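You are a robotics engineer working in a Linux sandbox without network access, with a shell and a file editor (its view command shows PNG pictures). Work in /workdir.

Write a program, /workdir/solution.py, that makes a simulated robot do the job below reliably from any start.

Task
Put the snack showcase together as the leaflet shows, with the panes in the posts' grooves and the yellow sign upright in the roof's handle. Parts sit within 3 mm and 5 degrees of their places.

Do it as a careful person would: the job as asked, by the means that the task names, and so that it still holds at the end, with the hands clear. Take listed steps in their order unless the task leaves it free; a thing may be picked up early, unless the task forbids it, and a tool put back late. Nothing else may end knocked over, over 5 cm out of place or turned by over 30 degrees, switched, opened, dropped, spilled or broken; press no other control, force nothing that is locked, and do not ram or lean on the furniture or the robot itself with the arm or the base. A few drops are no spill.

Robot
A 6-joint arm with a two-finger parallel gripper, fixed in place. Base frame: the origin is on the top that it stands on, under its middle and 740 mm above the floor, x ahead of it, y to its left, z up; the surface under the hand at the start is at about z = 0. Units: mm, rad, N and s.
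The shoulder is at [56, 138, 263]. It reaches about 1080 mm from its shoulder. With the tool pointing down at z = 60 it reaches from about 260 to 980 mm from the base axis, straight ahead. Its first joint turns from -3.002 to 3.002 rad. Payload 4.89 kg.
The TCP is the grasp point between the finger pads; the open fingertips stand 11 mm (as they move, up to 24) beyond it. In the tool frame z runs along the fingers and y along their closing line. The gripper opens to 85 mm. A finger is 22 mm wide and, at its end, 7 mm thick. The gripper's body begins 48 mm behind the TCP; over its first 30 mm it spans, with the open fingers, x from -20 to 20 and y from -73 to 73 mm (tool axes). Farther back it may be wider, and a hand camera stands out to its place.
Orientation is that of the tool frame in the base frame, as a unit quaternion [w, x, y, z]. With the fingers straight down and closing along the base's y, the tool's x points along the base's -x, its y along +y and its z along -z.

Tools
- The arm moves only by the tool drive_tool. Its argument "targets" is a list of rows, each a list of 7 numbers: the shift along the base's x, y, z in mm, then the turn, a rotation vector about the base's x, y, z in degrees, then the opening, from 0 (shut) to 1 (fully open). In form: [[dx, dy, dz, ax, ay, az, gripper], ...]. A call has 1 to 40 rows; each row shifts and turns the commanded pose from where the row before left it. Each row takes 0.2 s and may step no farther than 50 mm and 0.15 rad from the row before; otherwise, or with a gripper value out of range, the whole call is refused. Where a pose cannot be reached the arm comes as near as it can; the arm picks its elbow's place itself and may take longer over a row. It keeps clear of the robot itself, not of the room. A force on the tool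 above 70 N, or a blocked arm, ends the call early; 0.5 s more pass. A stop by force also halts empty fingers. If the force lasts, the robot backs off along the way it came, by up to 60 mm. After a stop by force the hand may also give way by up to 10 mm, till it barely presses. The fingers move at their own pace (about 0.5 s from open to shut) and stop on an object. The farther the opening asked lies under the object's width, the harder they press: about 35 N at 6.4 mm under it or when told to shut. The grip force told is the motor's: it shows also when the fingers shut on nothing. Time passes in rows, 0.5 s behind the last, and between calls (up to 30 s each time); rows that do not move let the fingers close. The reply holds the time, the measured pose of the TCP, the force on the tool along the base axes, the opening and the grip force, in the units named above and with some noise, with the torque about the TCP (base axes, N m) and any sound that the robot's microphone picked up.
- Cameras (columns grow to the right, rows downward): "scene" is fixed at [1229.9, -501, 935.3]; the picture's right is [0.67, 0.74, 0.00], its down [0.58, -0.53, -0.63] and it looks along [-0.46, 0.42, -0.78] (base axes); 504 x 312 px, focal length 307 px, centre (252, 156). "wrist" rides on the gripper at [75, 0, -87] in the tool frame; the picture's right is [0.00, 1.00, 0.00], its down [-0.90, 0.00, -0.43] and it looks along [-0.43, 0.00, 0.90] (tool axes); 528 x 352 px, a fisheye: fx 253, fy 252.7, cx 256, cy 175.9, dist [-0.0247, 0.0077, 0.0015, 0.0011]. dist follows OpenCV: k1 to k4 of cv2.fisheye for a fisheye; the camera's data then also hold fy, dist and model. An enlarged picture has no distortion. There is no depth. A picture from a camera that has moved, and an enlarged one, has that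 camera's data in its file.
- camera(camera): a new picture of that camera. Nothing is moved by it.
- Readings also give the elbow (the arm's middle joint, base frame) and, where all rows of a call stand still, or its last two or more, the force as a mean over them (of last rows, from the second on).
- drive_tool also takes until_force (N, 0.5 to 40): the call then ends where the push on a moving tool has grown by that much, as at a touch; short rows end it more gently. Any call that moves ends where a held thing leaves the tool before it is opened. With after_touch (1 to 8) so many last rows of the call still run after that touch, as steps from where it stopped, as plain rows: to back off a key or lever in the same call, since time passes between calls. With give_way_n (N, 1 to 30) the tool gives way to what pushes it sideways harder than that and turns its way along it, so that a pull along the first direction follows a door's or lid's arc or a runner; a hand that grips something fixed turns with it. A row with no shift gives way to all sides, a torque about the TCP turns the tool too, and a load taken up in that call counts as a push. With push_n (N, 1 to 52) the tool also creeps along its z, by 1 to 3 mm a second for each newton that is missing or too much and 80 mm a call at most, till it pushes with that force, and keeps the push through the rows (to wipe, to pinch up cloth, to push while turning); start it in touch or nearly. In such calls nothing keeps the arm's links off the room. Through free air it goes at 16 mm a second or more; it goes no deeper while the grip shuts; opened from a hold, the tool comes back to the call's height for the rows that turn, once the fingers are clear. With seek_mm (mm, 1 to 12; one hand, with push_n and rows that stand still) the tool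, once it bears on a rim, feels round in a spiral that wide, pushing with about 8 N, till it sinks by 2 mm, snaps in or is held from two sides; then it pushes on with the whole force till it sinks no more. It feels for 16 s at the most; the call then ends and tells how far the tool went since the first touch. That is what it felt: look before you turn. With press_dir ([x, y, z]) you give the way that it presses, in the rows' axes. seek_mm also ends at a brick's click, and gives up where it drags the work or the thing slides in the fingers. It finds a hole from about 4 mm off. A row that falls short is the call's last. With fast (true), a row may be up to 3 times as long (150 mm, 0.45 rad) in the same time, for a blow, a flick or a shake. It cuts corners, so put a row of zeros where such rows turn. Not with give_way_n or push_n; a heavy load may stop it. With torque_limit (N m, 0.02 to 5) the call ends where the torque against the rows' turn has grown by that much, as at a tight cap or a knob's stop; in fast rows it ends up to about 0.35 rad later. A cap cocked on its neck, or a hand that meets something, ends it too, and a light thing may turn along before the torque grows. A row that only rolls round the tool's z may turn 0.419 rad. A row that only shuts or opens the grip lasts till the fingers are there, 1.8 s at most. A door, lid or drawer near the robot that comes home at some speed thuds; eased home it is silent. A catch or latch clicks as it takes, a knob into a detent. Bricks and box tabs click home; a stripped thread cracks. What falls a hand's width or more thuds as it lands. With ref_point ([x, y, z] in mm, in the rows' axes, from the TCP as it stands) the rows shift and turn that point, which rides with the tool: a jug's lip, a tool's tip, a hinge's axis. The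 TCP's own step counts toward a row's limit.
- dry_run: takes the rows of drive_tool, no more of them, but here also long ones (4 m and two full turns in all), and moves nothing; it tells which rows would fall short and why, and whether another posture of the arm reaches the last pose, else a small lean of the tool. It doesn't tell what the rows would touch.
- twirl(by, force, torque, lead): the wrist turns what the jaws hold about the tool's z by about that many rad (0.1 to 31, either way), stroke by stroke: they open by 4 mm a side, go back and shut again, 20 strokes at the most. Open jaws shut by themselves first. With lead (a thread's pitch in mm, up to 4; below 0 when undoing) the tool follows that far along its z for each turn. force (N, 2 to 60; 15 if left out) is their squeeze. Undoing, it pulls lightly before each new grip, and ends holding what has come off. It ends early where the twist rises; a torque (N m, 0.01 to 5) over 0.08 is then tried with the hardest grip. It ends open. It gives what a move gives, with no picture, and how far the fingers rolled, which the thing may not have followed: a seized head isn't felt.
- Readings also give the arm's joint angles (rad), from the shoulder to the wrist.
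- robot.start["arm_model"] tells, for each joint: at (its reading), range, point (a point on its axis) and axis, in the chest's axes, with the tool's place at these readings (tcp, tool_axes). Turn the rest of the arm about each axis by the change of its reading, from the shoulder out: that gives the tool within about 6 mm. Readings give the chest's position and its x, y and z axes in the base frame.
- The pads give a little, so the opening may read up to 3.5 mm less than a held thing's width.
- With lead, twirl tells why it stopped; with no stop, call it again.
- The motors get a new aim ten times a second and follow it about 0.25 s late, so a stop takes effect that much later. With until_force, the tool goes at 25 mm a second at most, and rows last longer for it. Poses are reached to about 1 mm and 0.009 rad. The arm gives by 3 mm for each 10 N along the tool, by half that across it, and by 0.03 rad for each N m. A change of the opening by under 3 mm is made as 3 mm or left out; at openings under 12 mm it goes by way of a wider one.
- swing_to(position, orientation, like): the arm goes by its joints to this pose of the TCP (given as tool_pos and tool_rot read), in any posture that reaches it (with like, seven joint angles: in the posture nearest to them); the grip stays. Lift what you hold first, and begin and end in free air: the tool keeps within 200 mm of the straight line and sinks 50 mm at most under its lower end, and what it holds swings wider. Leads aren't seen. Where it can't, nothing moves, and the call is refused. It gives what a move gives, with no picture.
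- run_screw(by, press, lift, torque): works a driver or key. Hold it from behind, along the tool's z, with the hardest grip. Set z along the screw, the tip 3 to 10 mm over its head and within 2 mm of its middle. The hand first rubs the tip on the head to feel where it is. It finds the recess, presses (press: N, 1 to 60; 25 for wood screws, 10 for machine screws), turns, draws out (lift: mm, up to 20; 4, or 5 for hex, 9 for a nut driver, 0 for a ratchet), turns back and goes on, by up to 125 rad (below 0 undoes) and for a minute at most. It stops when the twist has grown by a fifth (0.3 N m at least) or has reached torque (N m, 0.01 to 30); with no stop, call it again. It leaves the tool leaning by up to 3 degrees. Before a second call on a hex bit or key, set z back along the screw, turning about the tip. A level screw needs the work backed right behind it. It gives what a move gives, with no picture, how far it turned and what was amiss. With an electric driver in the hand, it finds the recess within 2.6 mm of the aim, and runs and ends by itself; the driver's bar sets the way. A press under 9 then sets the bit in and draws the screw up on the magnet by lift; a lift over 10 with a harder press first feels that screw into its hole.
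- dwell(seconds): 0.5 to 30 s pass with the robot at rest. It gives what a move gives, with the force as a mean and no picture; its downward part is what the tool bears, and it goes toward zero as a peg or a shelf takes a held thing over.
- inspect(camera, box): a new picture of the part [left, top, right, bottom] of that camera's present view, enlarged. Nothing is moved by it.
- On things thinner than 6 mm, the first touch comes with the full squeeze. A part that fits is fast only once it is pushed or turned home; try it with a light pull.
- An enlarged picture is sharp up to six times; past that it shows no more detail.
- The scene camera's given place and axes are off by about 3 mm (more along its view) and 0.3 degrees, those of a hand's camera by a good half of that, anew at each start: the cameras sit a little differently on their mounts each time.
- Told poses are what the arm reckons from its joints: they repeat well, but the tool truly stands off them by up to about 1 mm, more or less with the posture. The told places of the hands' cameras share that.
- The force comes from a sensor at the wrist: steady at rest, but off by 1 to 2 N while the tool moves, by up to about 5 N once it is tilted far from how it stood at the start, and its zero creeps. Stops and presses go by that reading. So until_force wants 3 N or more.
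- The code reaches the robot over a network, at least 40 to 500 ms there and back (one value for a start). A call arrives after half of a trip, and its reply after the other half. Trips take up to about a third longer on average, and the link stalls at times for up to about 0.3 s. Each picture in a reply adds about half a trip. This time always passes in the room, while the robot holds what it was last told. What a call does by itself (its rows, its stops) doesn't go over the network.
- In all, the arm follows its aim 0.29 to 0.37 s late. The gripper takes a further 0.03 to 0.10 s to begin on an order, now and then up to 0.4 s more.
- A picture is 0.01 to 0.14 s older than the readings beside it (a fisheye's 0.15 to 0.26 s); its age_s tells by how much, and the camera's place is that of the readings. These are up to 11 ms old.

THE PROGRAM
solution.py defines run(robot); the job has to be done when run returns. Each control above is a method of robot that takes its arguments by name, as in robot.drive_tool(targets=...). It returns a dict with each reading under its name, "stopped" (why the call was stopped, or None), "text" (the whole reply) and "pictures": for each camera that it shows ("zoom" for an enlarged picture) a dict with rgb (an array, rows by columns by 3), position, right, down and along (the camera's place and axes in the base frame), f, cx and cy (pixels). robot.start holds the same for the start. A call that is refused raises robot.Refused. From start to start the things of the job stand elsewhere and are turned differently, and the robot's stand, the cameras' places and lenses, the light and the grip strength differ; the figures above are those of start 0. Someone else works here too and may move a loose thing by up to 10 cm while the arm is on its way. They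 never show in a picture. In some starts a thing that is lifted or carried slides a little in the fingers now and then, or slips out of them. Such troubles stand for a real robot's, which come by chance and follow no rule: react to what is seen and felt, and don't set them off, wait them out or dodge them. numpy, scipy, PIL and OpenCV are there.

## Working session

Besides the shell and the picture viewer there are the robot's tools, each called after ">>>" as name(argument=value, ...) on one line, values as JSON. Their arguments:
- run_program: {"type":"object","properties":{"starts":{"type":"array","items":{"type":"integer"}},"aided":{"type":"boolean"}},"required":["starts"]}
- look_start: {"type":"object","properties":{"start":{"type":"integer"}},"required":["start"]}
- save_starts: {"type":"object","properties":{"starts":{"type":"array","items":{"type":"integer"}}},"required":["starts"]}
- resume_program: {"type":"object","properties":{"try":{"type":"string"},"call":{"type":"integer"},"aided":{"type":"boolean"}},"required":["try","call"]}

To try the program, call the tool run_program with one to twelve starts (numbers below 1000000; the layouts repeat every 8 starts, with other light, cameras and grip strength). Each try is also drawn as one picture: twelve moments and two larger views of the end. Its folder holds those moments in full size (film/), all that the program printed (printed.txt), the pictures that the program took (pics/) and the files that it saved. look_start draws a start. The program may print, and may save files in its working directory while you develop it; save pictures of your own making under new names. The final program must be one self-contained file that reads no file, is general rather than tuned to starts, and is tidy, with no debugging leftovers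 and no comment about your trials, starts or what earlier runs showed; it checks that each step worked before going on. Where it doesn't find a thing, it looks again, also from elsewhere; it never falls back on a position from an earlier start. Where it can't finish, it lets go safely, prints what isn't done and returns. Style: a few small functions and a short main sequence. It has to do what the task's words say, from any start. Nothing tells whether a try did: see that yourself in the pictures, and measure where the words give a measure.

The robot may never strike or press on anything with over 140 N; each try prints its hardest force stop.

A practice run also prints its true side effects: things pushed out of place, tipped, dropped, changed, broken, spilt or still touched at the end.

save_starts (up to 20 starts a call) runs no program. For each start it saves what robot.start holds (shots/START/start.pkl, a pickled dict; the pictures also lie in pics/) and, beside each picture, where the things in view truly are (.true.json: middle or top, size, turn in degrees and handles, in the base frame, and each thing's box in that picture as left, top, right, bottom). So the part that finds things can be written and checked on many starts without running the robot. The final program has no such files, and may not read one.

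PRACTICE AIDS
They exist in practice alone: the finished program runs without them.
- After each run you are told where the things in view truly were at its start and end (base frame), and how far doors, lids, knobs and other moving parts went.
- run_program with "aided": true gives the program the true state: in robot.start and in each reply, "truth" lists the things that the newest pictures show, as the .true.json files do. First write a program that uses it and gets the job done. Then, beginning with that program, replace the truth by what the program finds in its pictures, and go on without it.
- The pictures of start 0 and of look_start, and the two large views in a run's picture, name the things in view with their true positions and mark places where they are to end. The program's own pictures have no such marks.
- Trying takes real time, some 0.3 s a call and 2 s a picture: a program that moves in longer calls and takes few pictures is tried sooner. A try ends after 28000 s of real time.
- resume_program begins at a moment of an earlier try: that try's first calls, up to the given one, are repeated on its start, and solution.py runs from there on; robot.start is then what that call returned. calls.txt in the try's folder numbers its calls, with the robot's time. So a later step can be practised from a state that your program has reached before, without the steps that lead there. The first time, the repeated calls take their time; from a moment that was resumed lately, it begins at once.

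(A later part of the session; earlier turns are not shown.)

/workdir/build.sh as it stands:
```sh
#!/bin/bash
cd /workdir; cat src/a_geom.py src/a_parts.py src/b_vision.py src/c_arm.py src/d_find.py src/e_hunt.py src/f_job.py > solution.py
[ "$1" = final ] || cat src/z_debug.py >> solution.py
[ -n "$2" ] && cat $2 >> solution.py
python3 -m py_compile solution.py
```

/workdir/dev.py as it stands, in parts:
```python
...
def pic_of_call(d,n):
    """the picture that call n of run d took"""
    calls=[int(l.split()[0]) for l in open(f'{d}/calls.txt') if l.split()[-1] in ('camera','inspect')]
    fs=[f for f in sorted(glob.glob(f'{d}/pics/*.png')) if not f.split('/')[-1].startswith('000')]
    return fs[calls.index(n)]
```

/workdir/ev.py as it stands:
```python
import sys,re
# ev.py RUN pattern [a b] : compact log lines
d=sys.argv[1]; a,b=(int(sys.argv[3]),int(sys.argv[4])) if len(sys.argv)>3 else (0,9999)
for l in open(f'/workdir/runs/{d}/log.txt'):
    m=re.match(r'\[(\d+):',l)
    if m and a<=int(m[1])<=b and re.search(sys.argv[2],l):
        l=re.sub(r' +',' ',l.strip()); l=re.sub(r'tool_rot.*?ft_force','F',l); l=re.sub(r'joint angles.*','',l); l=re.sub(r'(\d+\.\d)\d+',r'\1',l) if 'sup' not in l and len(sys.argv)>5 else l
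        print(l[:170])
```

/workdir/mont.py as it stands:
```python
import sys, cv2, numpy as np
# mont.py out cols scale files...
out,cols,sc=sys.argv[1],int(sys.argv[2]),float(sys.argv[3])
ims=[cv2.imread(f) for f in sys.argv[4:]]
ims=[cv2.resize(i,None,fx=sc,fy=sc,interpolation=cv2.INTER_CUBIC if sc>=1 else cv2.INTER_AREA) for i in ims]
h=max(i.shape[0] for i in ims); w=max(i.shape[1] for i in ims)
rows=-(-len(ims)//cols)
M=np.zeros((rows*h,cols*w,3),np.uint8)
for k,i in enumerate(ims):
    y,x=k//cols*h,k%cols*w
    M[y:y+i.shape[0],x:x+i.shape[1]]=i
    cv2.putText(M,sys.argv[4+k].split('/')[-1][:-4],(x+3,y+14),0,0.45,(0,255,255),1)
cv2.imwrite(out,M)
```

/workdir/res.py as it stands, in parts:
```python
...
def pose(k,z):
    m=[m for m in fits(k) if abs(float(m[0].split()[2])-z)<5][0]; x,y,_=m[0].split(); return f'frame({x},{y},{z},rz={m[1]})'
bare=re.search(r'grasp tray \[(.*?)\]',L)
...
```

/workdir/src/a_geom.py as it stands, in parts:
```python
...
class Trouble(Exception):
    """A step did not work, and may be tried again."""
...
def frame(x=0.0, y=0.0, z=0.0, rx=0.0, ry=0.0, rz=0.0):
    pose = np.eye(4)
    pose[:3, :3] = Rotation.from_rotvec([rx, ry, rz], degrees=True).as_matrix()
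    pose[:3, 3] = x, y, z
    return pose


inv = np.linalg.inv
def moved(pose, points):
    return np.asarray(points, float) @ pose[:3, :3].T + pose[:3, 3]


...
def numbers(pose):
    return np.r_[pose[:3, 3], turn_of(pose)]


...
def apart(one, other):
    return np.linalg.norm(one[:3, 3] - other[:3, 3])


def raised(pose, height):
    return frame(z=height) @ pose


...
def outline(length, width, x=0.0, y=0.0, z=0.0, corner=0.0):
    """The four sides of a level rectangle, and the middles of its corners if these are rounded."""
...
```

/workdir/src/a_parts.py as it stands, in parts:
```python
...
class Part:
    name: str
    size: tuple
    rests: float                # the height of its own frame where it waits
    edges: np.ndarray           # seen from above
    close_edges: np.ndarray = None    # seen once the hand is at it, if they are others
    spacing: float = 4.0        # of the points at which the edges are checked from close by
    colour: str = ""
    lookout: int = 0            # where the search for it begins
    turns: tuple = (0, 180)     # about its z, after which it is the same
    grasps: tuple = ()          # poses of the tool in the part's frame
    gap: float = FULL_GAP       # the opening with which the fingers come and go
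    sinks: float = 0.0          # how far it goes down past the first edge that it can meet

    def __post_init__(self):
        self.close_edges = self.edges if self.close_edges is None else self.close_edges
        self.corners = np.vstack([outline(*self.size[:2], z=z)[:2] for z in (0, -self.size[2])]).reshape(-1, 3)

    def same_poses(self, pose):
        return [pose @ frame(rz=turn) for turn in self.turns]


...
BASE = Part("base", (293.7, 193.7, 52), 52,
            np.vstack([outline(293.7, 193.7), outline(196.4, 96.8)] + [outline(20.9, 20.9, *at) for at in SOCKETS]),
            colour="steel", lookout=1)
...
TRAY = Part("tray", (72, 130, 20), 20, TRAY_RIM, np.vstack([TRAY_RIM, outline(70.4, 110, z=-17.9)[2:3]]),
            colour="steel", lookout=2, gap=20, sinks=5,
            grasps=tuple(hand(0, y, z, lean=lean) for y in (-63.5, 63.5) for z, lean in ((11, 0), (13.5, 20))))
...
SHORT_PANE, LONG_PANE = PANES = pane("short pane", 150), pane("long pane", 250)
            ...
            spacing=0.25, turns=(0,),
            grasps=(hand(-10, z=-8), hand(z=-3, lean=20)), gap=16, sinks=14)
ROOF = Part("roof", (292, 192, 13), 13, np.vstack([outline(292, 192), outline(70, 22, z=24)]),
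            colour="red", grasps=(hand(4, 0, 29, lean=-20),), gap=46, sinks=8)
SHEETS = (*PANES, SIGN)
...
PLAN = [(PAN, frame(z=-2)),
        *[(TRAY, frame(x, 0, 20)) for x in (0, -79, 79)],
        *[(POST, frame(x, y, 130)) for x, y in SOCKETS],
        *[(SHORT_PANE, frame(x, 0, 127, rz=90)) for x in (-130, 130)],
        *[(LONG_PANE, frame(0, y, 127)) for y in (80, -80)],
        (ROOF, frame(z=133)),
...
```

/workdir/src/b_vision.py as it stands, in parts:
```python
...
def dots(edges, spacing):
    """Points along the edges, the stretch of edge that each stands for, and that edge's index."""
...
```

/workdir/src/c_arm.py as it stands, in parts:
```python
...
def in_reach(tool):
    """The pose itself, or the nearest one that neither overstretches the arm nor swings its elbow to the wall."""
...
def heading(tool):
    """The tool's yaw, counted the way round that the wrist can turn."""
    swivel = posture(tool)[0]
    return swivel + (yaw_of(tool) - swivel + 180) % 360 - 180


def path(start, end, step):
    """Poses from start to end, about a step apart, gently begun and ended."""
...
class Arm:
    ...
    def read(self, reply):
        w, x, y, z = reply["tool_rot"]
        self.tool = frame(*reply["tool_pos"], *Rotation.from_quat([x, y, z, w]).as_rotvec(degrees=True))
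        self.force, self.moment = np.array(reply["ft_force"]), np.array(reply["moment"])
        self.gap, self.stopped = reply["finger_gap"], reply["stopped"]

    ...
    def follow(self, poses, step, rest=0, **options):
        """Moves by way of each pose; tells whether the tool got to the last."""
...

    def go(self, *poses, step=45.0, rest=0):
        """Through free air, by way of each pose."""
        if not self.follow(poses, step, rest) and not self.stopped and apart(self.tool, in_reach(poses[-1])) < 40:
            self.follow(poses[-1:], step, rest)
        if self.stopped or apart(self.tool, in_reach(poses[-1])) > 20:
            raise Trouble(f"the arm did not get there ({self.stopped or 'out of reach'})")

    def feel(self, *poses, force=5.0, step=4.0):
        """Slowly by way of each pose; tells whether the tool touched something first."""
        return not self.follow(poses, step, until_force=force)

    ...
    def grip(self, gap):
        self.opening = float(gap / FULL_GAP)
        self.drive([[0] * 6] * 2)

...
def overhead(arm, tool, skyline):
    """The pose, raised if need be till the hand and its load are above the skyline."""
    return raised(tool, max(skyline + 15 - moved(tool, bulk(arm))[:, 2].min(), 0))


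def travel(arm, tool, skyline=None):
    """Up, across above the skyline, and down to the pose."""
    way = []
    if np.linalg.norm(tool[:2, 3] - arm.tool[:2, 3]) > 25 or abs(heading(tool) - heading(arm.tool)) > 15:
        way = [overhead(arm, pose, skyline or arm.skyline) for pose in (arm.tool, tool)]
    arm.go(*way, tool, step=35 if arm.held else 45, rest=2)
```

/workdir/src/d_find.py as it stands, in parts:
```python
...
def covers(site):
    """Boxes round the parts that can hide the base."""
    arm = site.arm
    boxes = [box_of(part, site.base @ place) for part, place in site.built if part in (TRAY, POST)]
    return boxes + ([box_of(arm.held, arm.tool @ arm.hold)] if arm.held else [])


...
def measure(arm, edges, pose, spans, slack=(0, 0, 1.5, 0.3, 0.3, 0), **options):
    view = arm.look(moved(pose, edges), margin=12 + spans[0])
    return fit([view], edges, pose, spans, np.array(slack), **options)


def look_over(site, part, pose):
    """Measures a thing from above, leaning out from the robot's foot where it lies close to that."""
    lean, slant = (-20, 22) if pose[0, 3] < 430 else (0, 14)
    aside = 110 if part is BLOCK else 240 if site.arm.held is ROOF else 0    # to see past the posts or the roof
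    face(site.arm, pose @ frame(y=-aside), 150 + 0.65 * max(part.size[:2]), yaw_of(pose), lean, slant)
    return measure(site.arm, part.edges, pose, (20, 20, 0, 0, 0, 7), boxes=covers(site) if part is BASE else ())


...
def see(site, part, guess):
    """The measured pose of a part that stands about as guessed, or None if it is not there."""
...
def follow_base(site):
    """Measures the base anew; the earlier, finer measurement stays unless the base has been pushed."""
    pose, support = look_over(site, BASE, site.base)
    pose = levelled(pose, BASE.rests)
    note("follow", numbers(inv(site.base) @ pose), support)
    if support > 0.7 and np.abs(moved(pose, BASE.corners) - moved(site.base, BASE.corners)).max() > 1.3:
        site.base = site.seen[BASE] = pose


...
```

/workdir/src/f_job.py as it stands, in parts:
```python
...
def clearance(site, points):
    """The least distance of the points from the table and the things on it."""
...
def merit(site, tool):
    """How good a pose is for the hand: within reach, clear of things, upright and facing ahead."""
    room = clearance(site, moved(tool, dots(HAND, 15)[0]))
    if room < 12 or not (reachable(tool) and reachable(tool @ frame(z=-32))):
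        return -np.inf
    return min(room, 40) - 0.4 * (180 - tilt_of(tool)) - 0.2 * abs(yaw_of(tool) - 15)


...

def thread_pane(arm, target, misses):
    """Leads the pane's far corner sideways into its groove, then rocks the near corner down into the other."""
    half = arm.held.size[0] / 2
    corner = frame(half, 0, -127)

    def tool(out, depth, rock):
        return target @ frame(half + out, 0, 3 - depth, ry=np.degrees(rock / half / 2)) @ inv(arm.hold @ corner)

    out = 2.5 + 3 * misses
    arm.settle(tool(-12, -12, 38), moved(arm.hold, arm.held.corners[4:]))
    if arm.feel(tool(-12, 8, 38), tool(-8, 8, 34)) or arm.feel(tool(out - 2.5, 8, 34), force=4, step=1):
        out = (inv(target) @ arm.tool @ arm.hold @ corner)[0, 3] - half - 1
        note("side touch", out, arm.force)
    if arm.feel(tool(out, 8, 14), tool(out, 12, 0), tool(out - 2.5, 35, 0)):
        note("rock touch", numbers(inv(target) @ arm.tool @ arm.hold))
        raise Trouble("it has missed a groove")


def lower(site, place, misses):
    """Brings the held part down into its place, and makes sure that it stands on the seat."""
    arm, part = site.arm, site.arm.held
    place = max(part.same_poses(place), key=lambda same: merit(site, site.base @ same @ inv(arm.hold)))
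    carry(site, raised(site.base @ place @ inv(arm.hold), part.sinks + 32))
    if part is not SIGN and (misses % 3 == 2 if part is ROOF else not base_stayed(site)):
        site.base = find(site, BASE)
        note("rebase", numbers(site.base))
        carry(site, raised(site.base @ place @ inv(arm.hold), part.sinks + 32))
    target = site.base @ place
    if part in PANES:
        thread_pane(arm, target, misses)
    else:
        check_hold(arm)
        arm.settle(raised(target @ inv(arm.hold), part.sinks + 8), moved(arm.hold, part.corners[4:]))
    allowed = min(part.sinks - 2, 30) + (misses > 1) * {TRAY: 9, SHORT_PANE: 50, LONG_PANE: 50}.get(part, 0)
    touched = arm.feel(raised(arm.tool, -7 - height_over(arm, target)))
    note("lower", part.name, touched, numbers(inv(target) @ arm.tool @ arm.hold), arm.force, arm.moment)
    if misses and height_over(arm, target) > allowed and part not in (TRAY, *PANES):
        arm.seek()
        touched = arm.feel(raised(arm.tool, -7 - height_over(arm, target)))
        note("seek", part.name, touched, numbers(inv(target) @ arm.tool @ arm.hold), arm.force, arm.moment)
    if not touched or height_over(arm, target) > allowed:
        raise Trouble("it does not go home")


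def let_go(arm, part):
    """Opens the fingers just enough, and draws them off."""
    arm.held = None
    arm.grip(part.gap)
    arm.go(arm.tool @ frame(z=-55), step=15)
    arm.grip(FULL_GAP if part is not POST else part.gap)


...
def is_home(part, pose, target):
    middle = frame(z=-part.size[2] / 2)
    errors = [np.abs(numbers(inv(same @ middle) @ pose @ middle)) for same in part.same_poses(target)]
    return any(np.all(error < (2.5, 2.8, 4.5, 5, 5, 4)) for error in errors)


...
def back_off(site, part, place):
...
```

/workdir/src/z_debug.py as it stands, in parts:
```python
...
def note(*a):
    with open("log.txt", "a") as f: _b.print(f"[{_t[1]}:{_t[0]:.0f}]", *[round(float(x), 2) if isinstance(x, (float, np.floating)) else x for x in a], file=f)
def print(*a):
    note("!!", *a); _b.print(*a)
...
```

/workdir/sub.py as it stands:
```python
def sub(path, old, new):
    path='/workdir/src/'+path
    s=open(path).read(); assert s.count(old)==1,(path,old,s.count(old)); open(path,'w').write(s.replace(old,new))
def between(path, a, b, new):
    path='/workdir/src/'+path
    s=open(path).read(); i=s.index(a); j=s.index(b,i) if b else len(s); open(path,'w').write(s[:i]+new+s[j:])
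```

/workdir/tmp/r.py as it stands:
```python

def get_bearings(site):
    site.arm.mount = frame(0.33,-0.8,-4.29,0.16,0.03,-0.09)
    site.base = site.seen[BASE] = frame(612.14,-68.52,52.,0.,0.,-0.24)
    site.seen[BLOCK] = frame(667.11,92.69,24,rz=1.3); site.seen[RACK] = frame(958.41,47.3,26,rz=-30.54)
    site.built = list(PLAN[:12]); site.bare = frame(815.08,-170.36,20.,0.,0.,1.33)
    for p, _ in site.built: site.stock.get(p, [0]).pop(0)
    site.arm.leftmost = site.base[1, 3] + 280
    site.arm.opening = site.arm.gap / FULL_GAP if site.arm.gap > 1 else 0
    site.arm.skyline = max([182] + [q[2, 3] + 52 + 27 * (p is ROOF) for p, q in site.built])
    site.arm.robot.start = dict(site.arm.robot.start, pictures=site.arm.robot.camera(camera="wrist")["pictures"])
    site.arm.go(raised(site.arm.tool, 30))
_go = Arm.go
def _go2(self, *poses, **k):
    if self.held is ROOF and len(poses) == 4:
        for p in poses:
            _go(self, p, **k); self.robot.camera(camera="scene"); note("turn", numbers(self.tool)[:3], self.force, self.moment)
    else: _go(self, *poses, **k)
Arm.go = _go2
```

View /workdir/tmp/m.png

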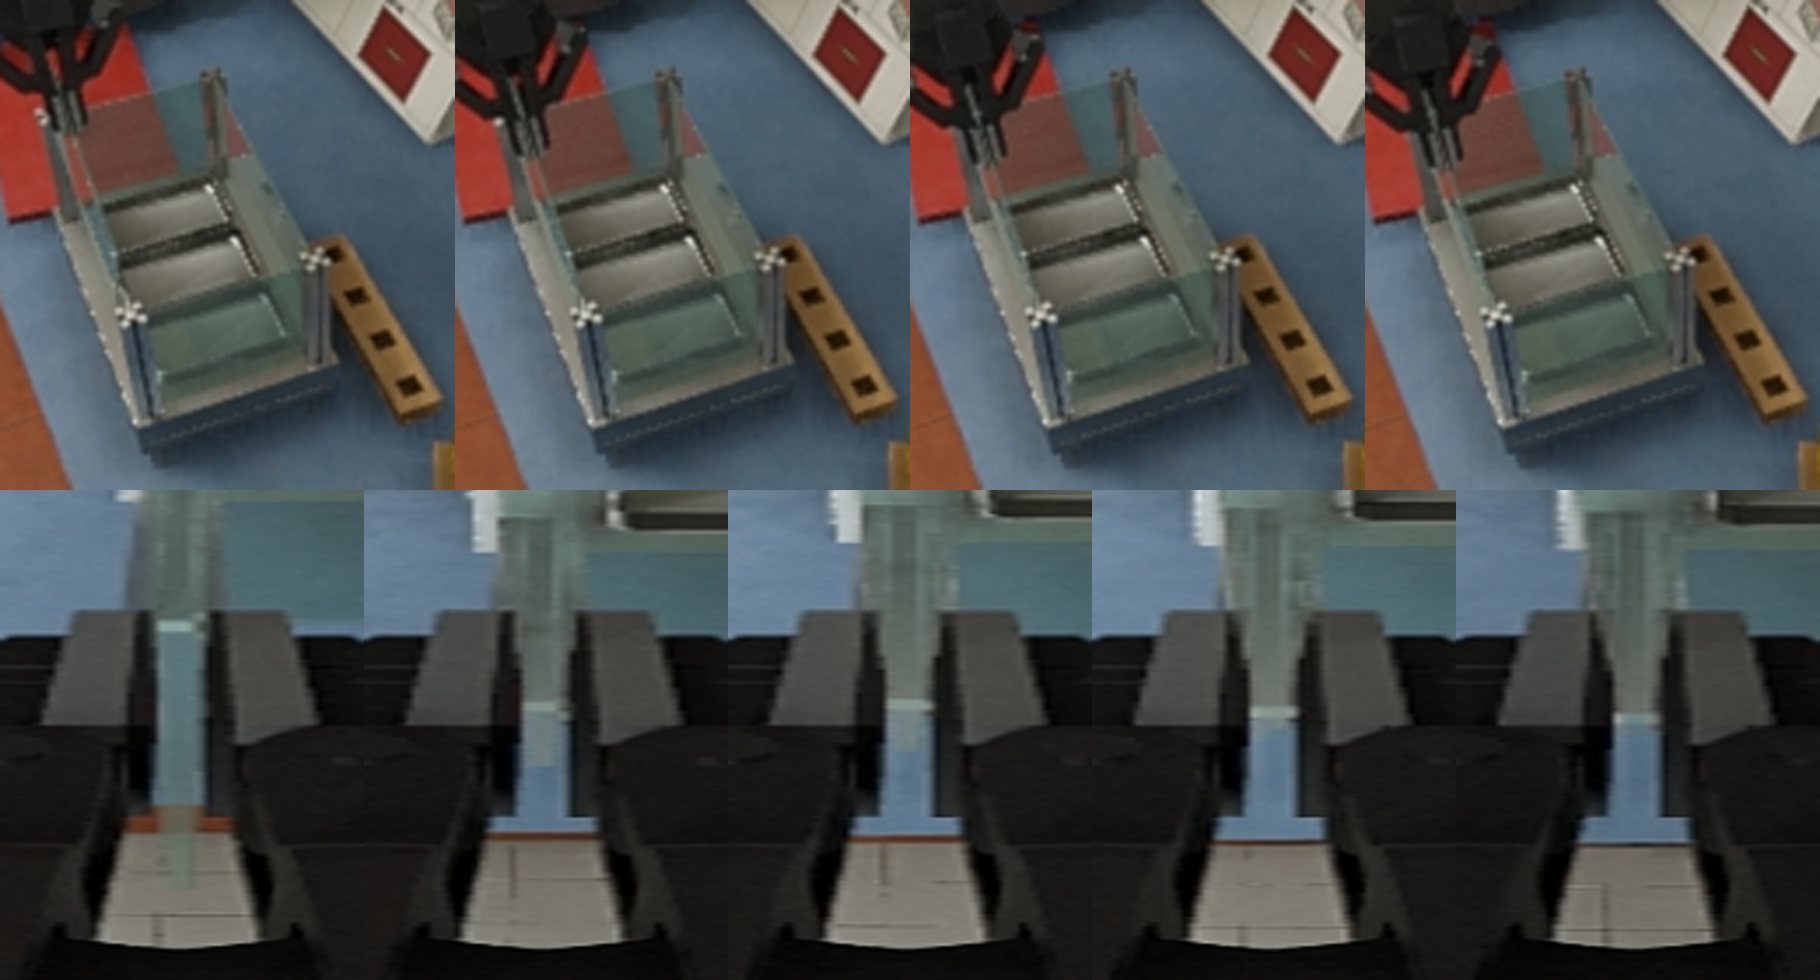

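```bash
cd /workdir && python3 ev.py 027_start64 'grasp|fit' 481 492 | cut -c1-150; grep -a '^\[490' runs/027_start64/log.txt | head -1 | cut -c1-700; sed -n 486,493p runs/027_start64/calls.txt | tr '\n' ';'; cat > tmp/t.py <<'EOF'
exec(open('dev.py').read())
import os
d='runs/027_start64'
f=sorted(glob.glob(d+'/fit*.jpg'))
os.system('python3 mont.py tmp/m.png 3 1.0 '+' '.join([pic_of_call(d,n) for n in (491,492)]+[f[-7]]))
EOF
python3 tmp/t.py
```

```text
[485:806] fit113 n=2 [ 599.28 -195.67 179. ] -2.47 d [ 0. 3.18 0. 0.02 0.02 -0.05] sup 0.10
[487:807] fit114 n=2 [ 598.9 -204.62 178.9 ] -2.57 d [ 0. -5.79 -0.1 -0.22 0.02 -0.15] sup 0.80
[487:807] grasp long pane [ 598.9 -204.62 178.87 2.61 -0.06 -2.42] [ 0. 0. -15. 0. 165. 0.]
[490:811]    reply: t: 811.4 | tool_pos: [593.1, -203.9, 233.9] | tool_rot: [0.131, 0.037, 0.99, 0.033] | ft_force: [2.8, 1.3, 5.5] | moment: [0.08, 0.09, -0.14] | finger_gap: 20.3 | gripper_force: 1.6 | joint angles: [-0.696, 0.199, 0.0, 1.998, 2.367, 1.358, -0.604] | elbow: [129.0, -47.9, 680.2] | joints allow a turn about the tool's z of: [3.665, -2.443] | chest position: [0.0, -0.0, 263.1] | chest axes: [[1.0, -0.0001, 0.0001], [0.0001, 1.0, 0.0], [-0.0001, 0.0, 1.0]] | stops so far: 1, the hardest at 95 N | stopped in row 2: the force on the tool passed its limit at 95 N (the readings are from after the stop); the commanded pose is n
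486 807.1 s drive_tool;487 807.2 s inspect;488 808.8 s drive_tool;489 810.4 s drive_tool;490 811.4 s drive_tool;491 811.4 s camera;492 811.5 s camera;493 812.6 s drive_tool;
```

View /workdir/tmp/m.png

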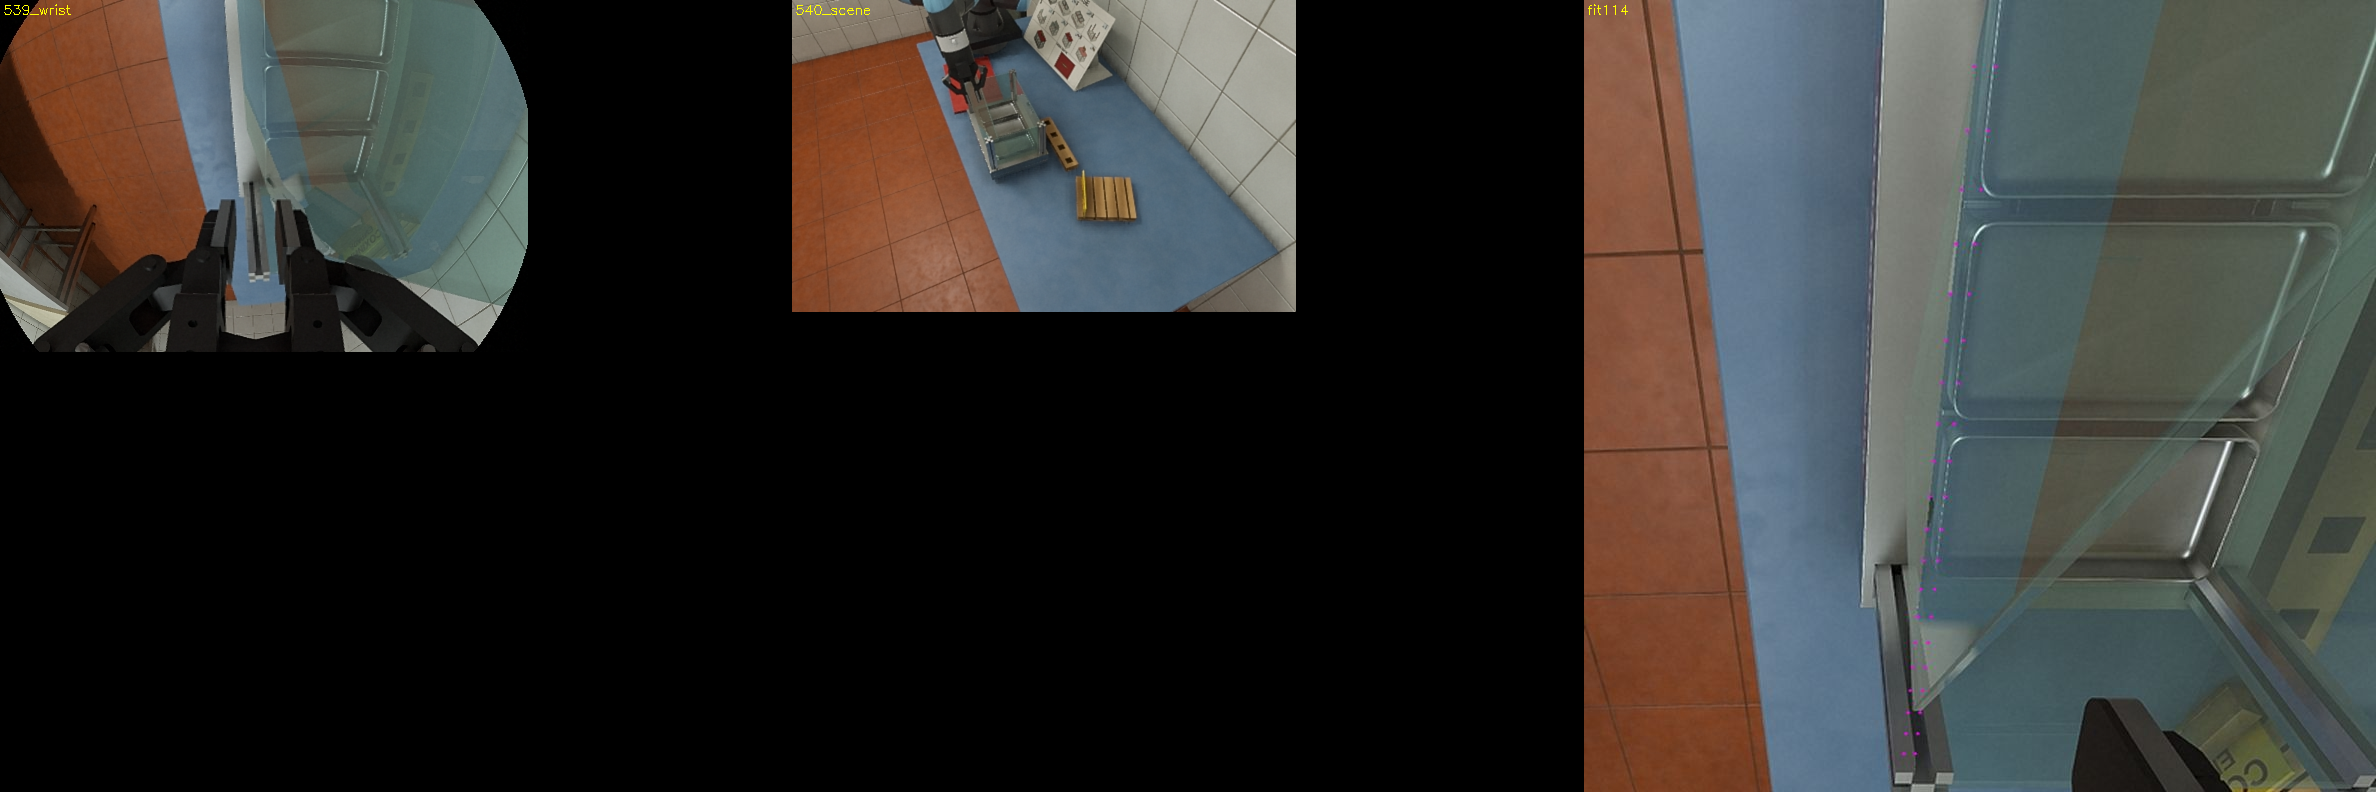

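```bash
cd /workdir && cat > tmp/t.py <<'EOF'
import re,glob,numpy as np
np.set_printoptions(precision=1,suppress=True,linewidth=200)
for name in ('water pan','tray','roof'):
    A=np.array([[*map(float,m[1].split()),float(m[2])] for d in glob.glob('runs/02[57]_*')+glob.glob('runs/019*') for m in re.finditer(r'see %s \[(.*?)\] (\S+)'%name,open(d+'/log.txt').read())])
    A=A[A[:,6]>.68]
    if name=='roof': A=A[A[:,2]<4]
    print(name,len(A),A.min(0),A.max(0),np.sort(A[:,2])[-5:])
for name in ('water pan','tray','post','short pane','long pane','roof','sign'):
    A=np.array([[*map(float,m[1].split())] for d in glob.glob('runs/02[57]_*')+glob.glob('runs/019*') for m in re.finditer(r'lower %s True \[(.*?)\]'%name,open(d+'/log.txt').read())])
    z=np.sort(A[:,2]); print(name,len(A),z[0],z[z>1.2])
S=sorted(float(m[1]) for d in glob.glob('runs/02[57]_*') for m in re.finditer(r'fit\d+ n=24 .*sup (\S+)',open(d+'/log.txt').read())); print(np.array(S[:12])*100)
EOF
python3 tmp/t.py
```

```text
water pan 24 [-1.3 -2.1  0.8 -0.2 -0.3 -0.2  0.9] [1.1 1.2 2.8 0.9 0.2 0.3 1. ] [2.5 2.5 2.5 2.8 2.8]
tray 70 [-1.1 -2.3 -1.4 -0.9 -3.9 -0.6  0.8] [1.8 1.3 1.2 1.2 2.9 1.  1. ] [1.  1.  1.  1.2 1.2]
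roof 18 [-1.2 -0.8 -1.2 -0.5 -0.2 -0.2  0.8] [0.9 0.5 1.5 0.7 0.2 0.4 0.9] [0.9 0.9 1.  1.1 1.5]
water pan 23 -1.37 [2.4]
tray 79 -2.4 [ 2.7  4.5  6.  10.1 11.9 13.3 13.6 15.1 16.  17.6]
post 89 -0.28 [ 1.4  1.4  1.8  1.9  2.2  2.3  2.5  2.9 28.4]
short pane 44 -0.46 [2.4 4.4 5.9 6.  6.8 7.5 8.4]
long pane 43 -0.59 [ 2.2 17.  78.5]
roof 32 -0.9 [4.1 4.2 4.3 4.3 4.3 4.3 4.3 4.4 4.4 4.5 4.5 4.6 4.6 7.6]
sign 20 -0.43 [ 5.   7.  10.7 14.2]
[61. 75. 76. 76. 84. 88. 92. 94. 96. 96. 96. 96.]
```

```bash
cd /workdir && cat > tmp/p3.py <<'EOF'
import sys; sys.path.insert(0,'/workdir')
from sub import *
sub('d_find.py','''    return measure(site.arm, part.edges, pose, (20, 20, 0, 0, 0, 7), boxes=covers(site) if part is BASE else ())
''','''    if part is not BASE:
        return measure(site.arm, part.edges, pose, (20, 20, 0, 0, 0, 7))
    # A wide search can take a pane's top for the base's edge, so a narrow one is made too.
    return max((measure(site.arm, part.edges, pose, spans, boxes=covers(site))
                for spans in ((6, 6, 0, 0, 0, 2), (20, 20, 0, 0, 0, 7))), key=lambda result: result[1])
''')
sub('d_find.py','if support > 0.7 and np.abs(moved(pose, BASE.corners)','if support > 0.88 and np.abs(moved(pose, BASE.corners)')
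between('c_arm.py','    def go(self','    def feel(','''    def go(self, *poses, step=45.0, **options):
        """Through free air, by way of each pose."""
        goal = in_reach(poses[-1])
        if not self.follow(poses, step, **options) and not self.stopped and apart(self.tool, goal) < 40:
            self.follow([goal], step, **options)
        if self.stopped or apart(self.tool, goal) > 20:
            raise Trouble(f"the arm did not get there ({self.stopped or 'out of reach'})")

''')
between('c_arm.py','def travel(',None,'''def travel(arm, tool, skyline=None):
    """Up, across above the skyline, and gently down to the pose."""
    if np.linalg.norm(tool[:2, 3] - arm.tool[:2, 3]) > 25 or abs(heading(tool) - heading(arm.tool)) > 15:
        arm.go(*[overhead(arm, pose, skyline or arm.skyline) for pose in (arm.tool, tool)], step=35 if arm.held else 45)
    arm.go(tool, step=20, rest=2, until_force=15)


''')
sub('a_parts.py','''    sinks: float = 0.0          # how far it goes down past the first edge that it can meet
''','''    sinks: float = 0.0          # how far it goes down past the first edge that it can meet
    play: float = 28.0          # how much higher than reckoned it may be felt to stand on its seat
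''')
sub('a_parts.py','gap=20, sinks=5,','gap=20, sinks=5, play=3,')
sub('a_parts.py','gap=16, sinks=14)','gap=16, sinks=14, play=12)')
sub('a_parts.py','gap=46, sinks=8)','gap=46, sinks=8, play=2.5)')
sub('f_job.py','''    allowed = min(part.sinks - 2, 30) + (misses > 1) * {TRAY: 9, SHORT_PANE: 50, LONG_PANE: 50}.get(part, 0)
''','''    allowed = part.play + 9 * (misses > 1 and part in (TRAY, ROOF))    # these lie safely even when set down too high
''')
sub('f_job.py','(2.5, 2.8, 4.5, 5, 5, 4)','(2.5, 2.8, 3.6, 5, 5, 4)')
sub('f_job.py','''def thread_pane(''','''def grip_anew(site):
    """Stands the held pane on bare table, which squares it in the fingers, and takes it again at the full depth."""
    arm, part = site.arm, site.arm.held
    foot = dots(outline(part.size[0] + 20, 20, z=-100), 15)[0]
    spots = [frame(ahead) @ frame(*site.bare[:2, 3], part.size[2], rz=yaw) for ahead in (0, 50, 100) for yaw in (0, 45, -45, 90)]
    tool = max(spots, key=lambda spot: merit(site, spot @ inv(arm.hold)) + 5 * clearance(site, moved(spot, foot))) @ inv(arm.hold)
    travel(arm, raised(tool, 75), arm.skyline + 50)    # a pane that has turned in the fingers hangs low
    arm.feel(raised(tool, -6), force=12)
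    note("square", numbers(inv(tool) @ arm.tool), arm.force, arm.moment, numbers(tool @ arm.hold))
    arm.grip(14)
    arm.feel(tool, force=8)
    arm.grip(0)
    note("regrip", numbers(inv(tool) @ arm.tool), arm.force, arm.gap)


def thread_pane(''')
sub('f_job.py','''    place = max(part.same_poses(place), key=lambda same: merit(site, site.base @ same @ inv(arm.hold)))
''','''    place = max(part.same_poses(place), key=lambda same: merit(site, site.base @ same @ inv(arm.hold)))
    if misses and part in PANES:
        grip_anew(site)
''')
EOF
python3 tmp/p3.py; python3 res.py 027_start64 11; python3 - <<'EOF'
s=open('/workdir/tmp/r.py').read()
s=s.replace("    site.arm.go(raised(site.arm.tool, 30))\n","""    site.arm.held, site.arm.hold = LONG_PANE, inv(LONG_PANE.grasps[0]); site.stock[LONG_PANE].pop(0)
    back_off(site, *PLAN[11]); site.arm.robot.camera(camera="wrist"); grip_anew(site); site.arm.robot.camera(camera="wrist"); site.arm.robot.camera(camera="scene")
    lower(site, PLAN[11][1], 0); let_go(site.arm, LONG_PANE)
_inst = install
def install(site, part, place):
    if part is LONG_PANE: return note("see", see(site, part, site.base @ place) is not None)
    _inst(site, part, place)
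""")
open('/workdir/tmp/r.py','w').write(s)
EOF
./build.sh dev tmp/r.py
```

```text
(no output)
```

>>> resume_program(try="027_start64", call=422)

```text
start 64: the program ran to its end; ended at 876 s after 94 calls; force stops 0; side effects: none; picture: runs/028_start64/film.png
truly, at the start (base frame, mm): showcase base middle [602.0, -119.0, 29.0], turned -2.0 degrees; water pan middle [397.0, 60.0, 14.0], turned 1.0 degrees; snack tray middle [831.0, -202.0, 10.0], turned 0.0 degrees; snack tray middle [925.0, -163.0, 10.0], turned 3.0 degrees; snack tray middle [1075.0, -170.0, 10.0], turned -12.0 degrees; corner post middle [606.0, 34.0, 84.0], turned -1.0 degrees; corner post middle [666.0, 33.0, 84.0], turned -1.0 degrees; corner post middle [726.0, 31.0, 84.0], turned -1.0 degrees; corner post middle [786.0, 30.0, 84.0], turned -1.0 degrees; short pane middle [939.0, 37.0, 70.0], turned -26.0 degrees; short pane middle [953.0, 67.0, 70.0], turned -26.0 degrees; long pane middle [968.0, 96.0, 70.0], turned -26.0 degrees; long pane middle [982.0, 126.0, 70.0], turned -26.0 degrees; showcase roof middle [271.0, -141.0, 20.0], turned -6.0 degrees; snack sign middle [923.0, 6.0, 36.0], turned -26.0 degrees; post block middle [696.0, 32.0, 12.0], turned -1.0 degrees
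truly, at the end (base frame, mm): showcase base middle [602.0, -119.0, 29.0], turned -2.0 degrees; snack tray middle [681.0, -122.0, 62.0], turned -3.0 degrees; corner post middle [735.0, -44.0, 102.0], turned -2.0 degrees; corner post middle [729.0, -205.0, 102.0], turned -2.0 degrees; short pane middle [732.0, -126.0, 116.0], turned 88.0 degrees; showcase roof middle [602.0, -119.0, 192.0], turned -2.0 degrees; snack sign middle [603.0, -119.0, 228.0], turned -2.0 degrees; post block middle [696.0, 32.0, 12.0], turned -1.0 degrees
the showcase is together
```

```bash
cd /workdir && python3 ev.py 028_start64 'square|regrip|touch|lower|see|follow|!!|short' | cut -c1-170; cat > tmp/t.py <<'EOF'
exec(open('dev.py').read())
d='runs/028_start64'
fs=sorted(glob.glob(d+'/pics/*_wrist.png')); print([f[-14:] for f in fs[-8:]])
a=[pic_of_call('runs/027_start64',387)]+[f for f in fs if int(f.split('/')[-1][:3])>470][:3]
cv2.imwrite('tmp/m.png',np.hstack([cv2.resize(cv2.imread(f)[100:352,186:326],None,fx=2,fy=2,interpolation=cv2.INTER_CUBIC) for f in a]))
EOF
python3 tmp/t.py
```

```text
[6:725] square [ -7.32 -0.2 -28.99 -0.01 -0.51 -0.11] [ 0.8 -0.3 0.4] [ 0.05 -0.18 0.02] [ 931.43 -201.4 127. 0. -0. 0. ]
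[9:730] regrip [ 0.42 0.2 -0.11 -0.23 0.05 0.03] [-0.4 -1.4 0.1] 4.0
[22:758] lower long pane True [-0.62 -0.28 0.2 -0.01 0.05 -0.13] [-0.5 -1.2 -0.5] [0.13 0.04 0.08]
[28:765] see long pane [ 0. 0.51 -0. -0.23 -0. -0. ] 0.98
[28:765] see True
[32:768] follow [-0.2 0.06 0. 0. 0. -0.01] 1.0
[54:813] lower roof True [-0. -0.01 0.5 -0.22 0.07 0.23] [ 0.7 -0.9 -1.6] [ 0.05 -0.02 -0.09]
[66:827] see roof [-0.31 0.51 1.39 0.32 0.02 0.13] 0.84
[72:834] see sign [-0.1 0.15 -0. -0.14 0. -0. ] 1.0
[86:865] lower sign True [ 0.05 0.01 5.23 -0.22 -0.24 0.13] [ 1.2 -0.9 2.6] [ 0.06 0.09 -0.01]
[92:873] see sign [ 0.3 0.11 -0. -0.11 0. -0. ] 1.0
[92:873] !! the showcase is together
['/473_wrist.png', '/475_wrist.png', '/482_wrist.png', '/486_wrist.png', '/508_wrist.png']
```

View /workdir/tmp/m.png

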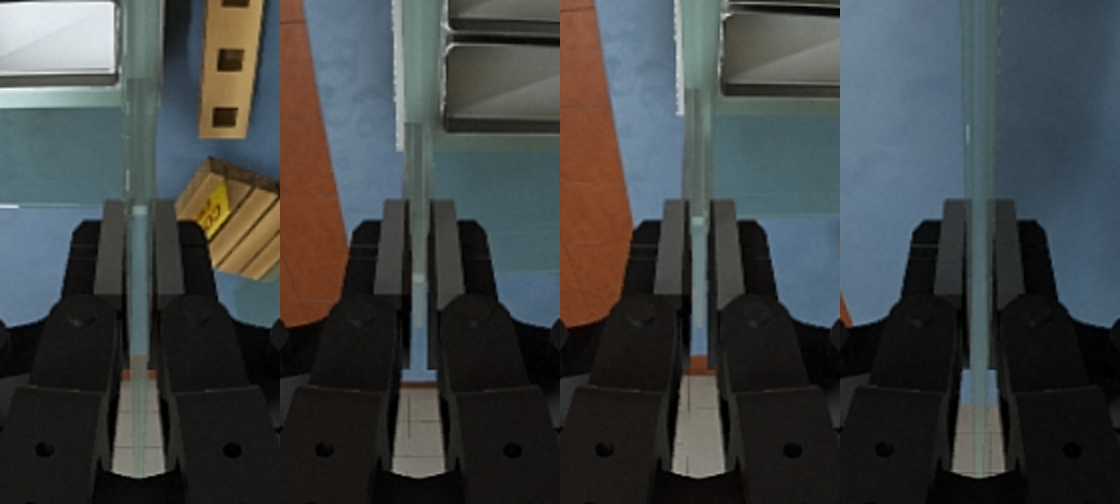

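```bash
cd /workdir && ./build.sh dev && cp solution.py tmp/sol_029.py
```

```text
(no output)
```

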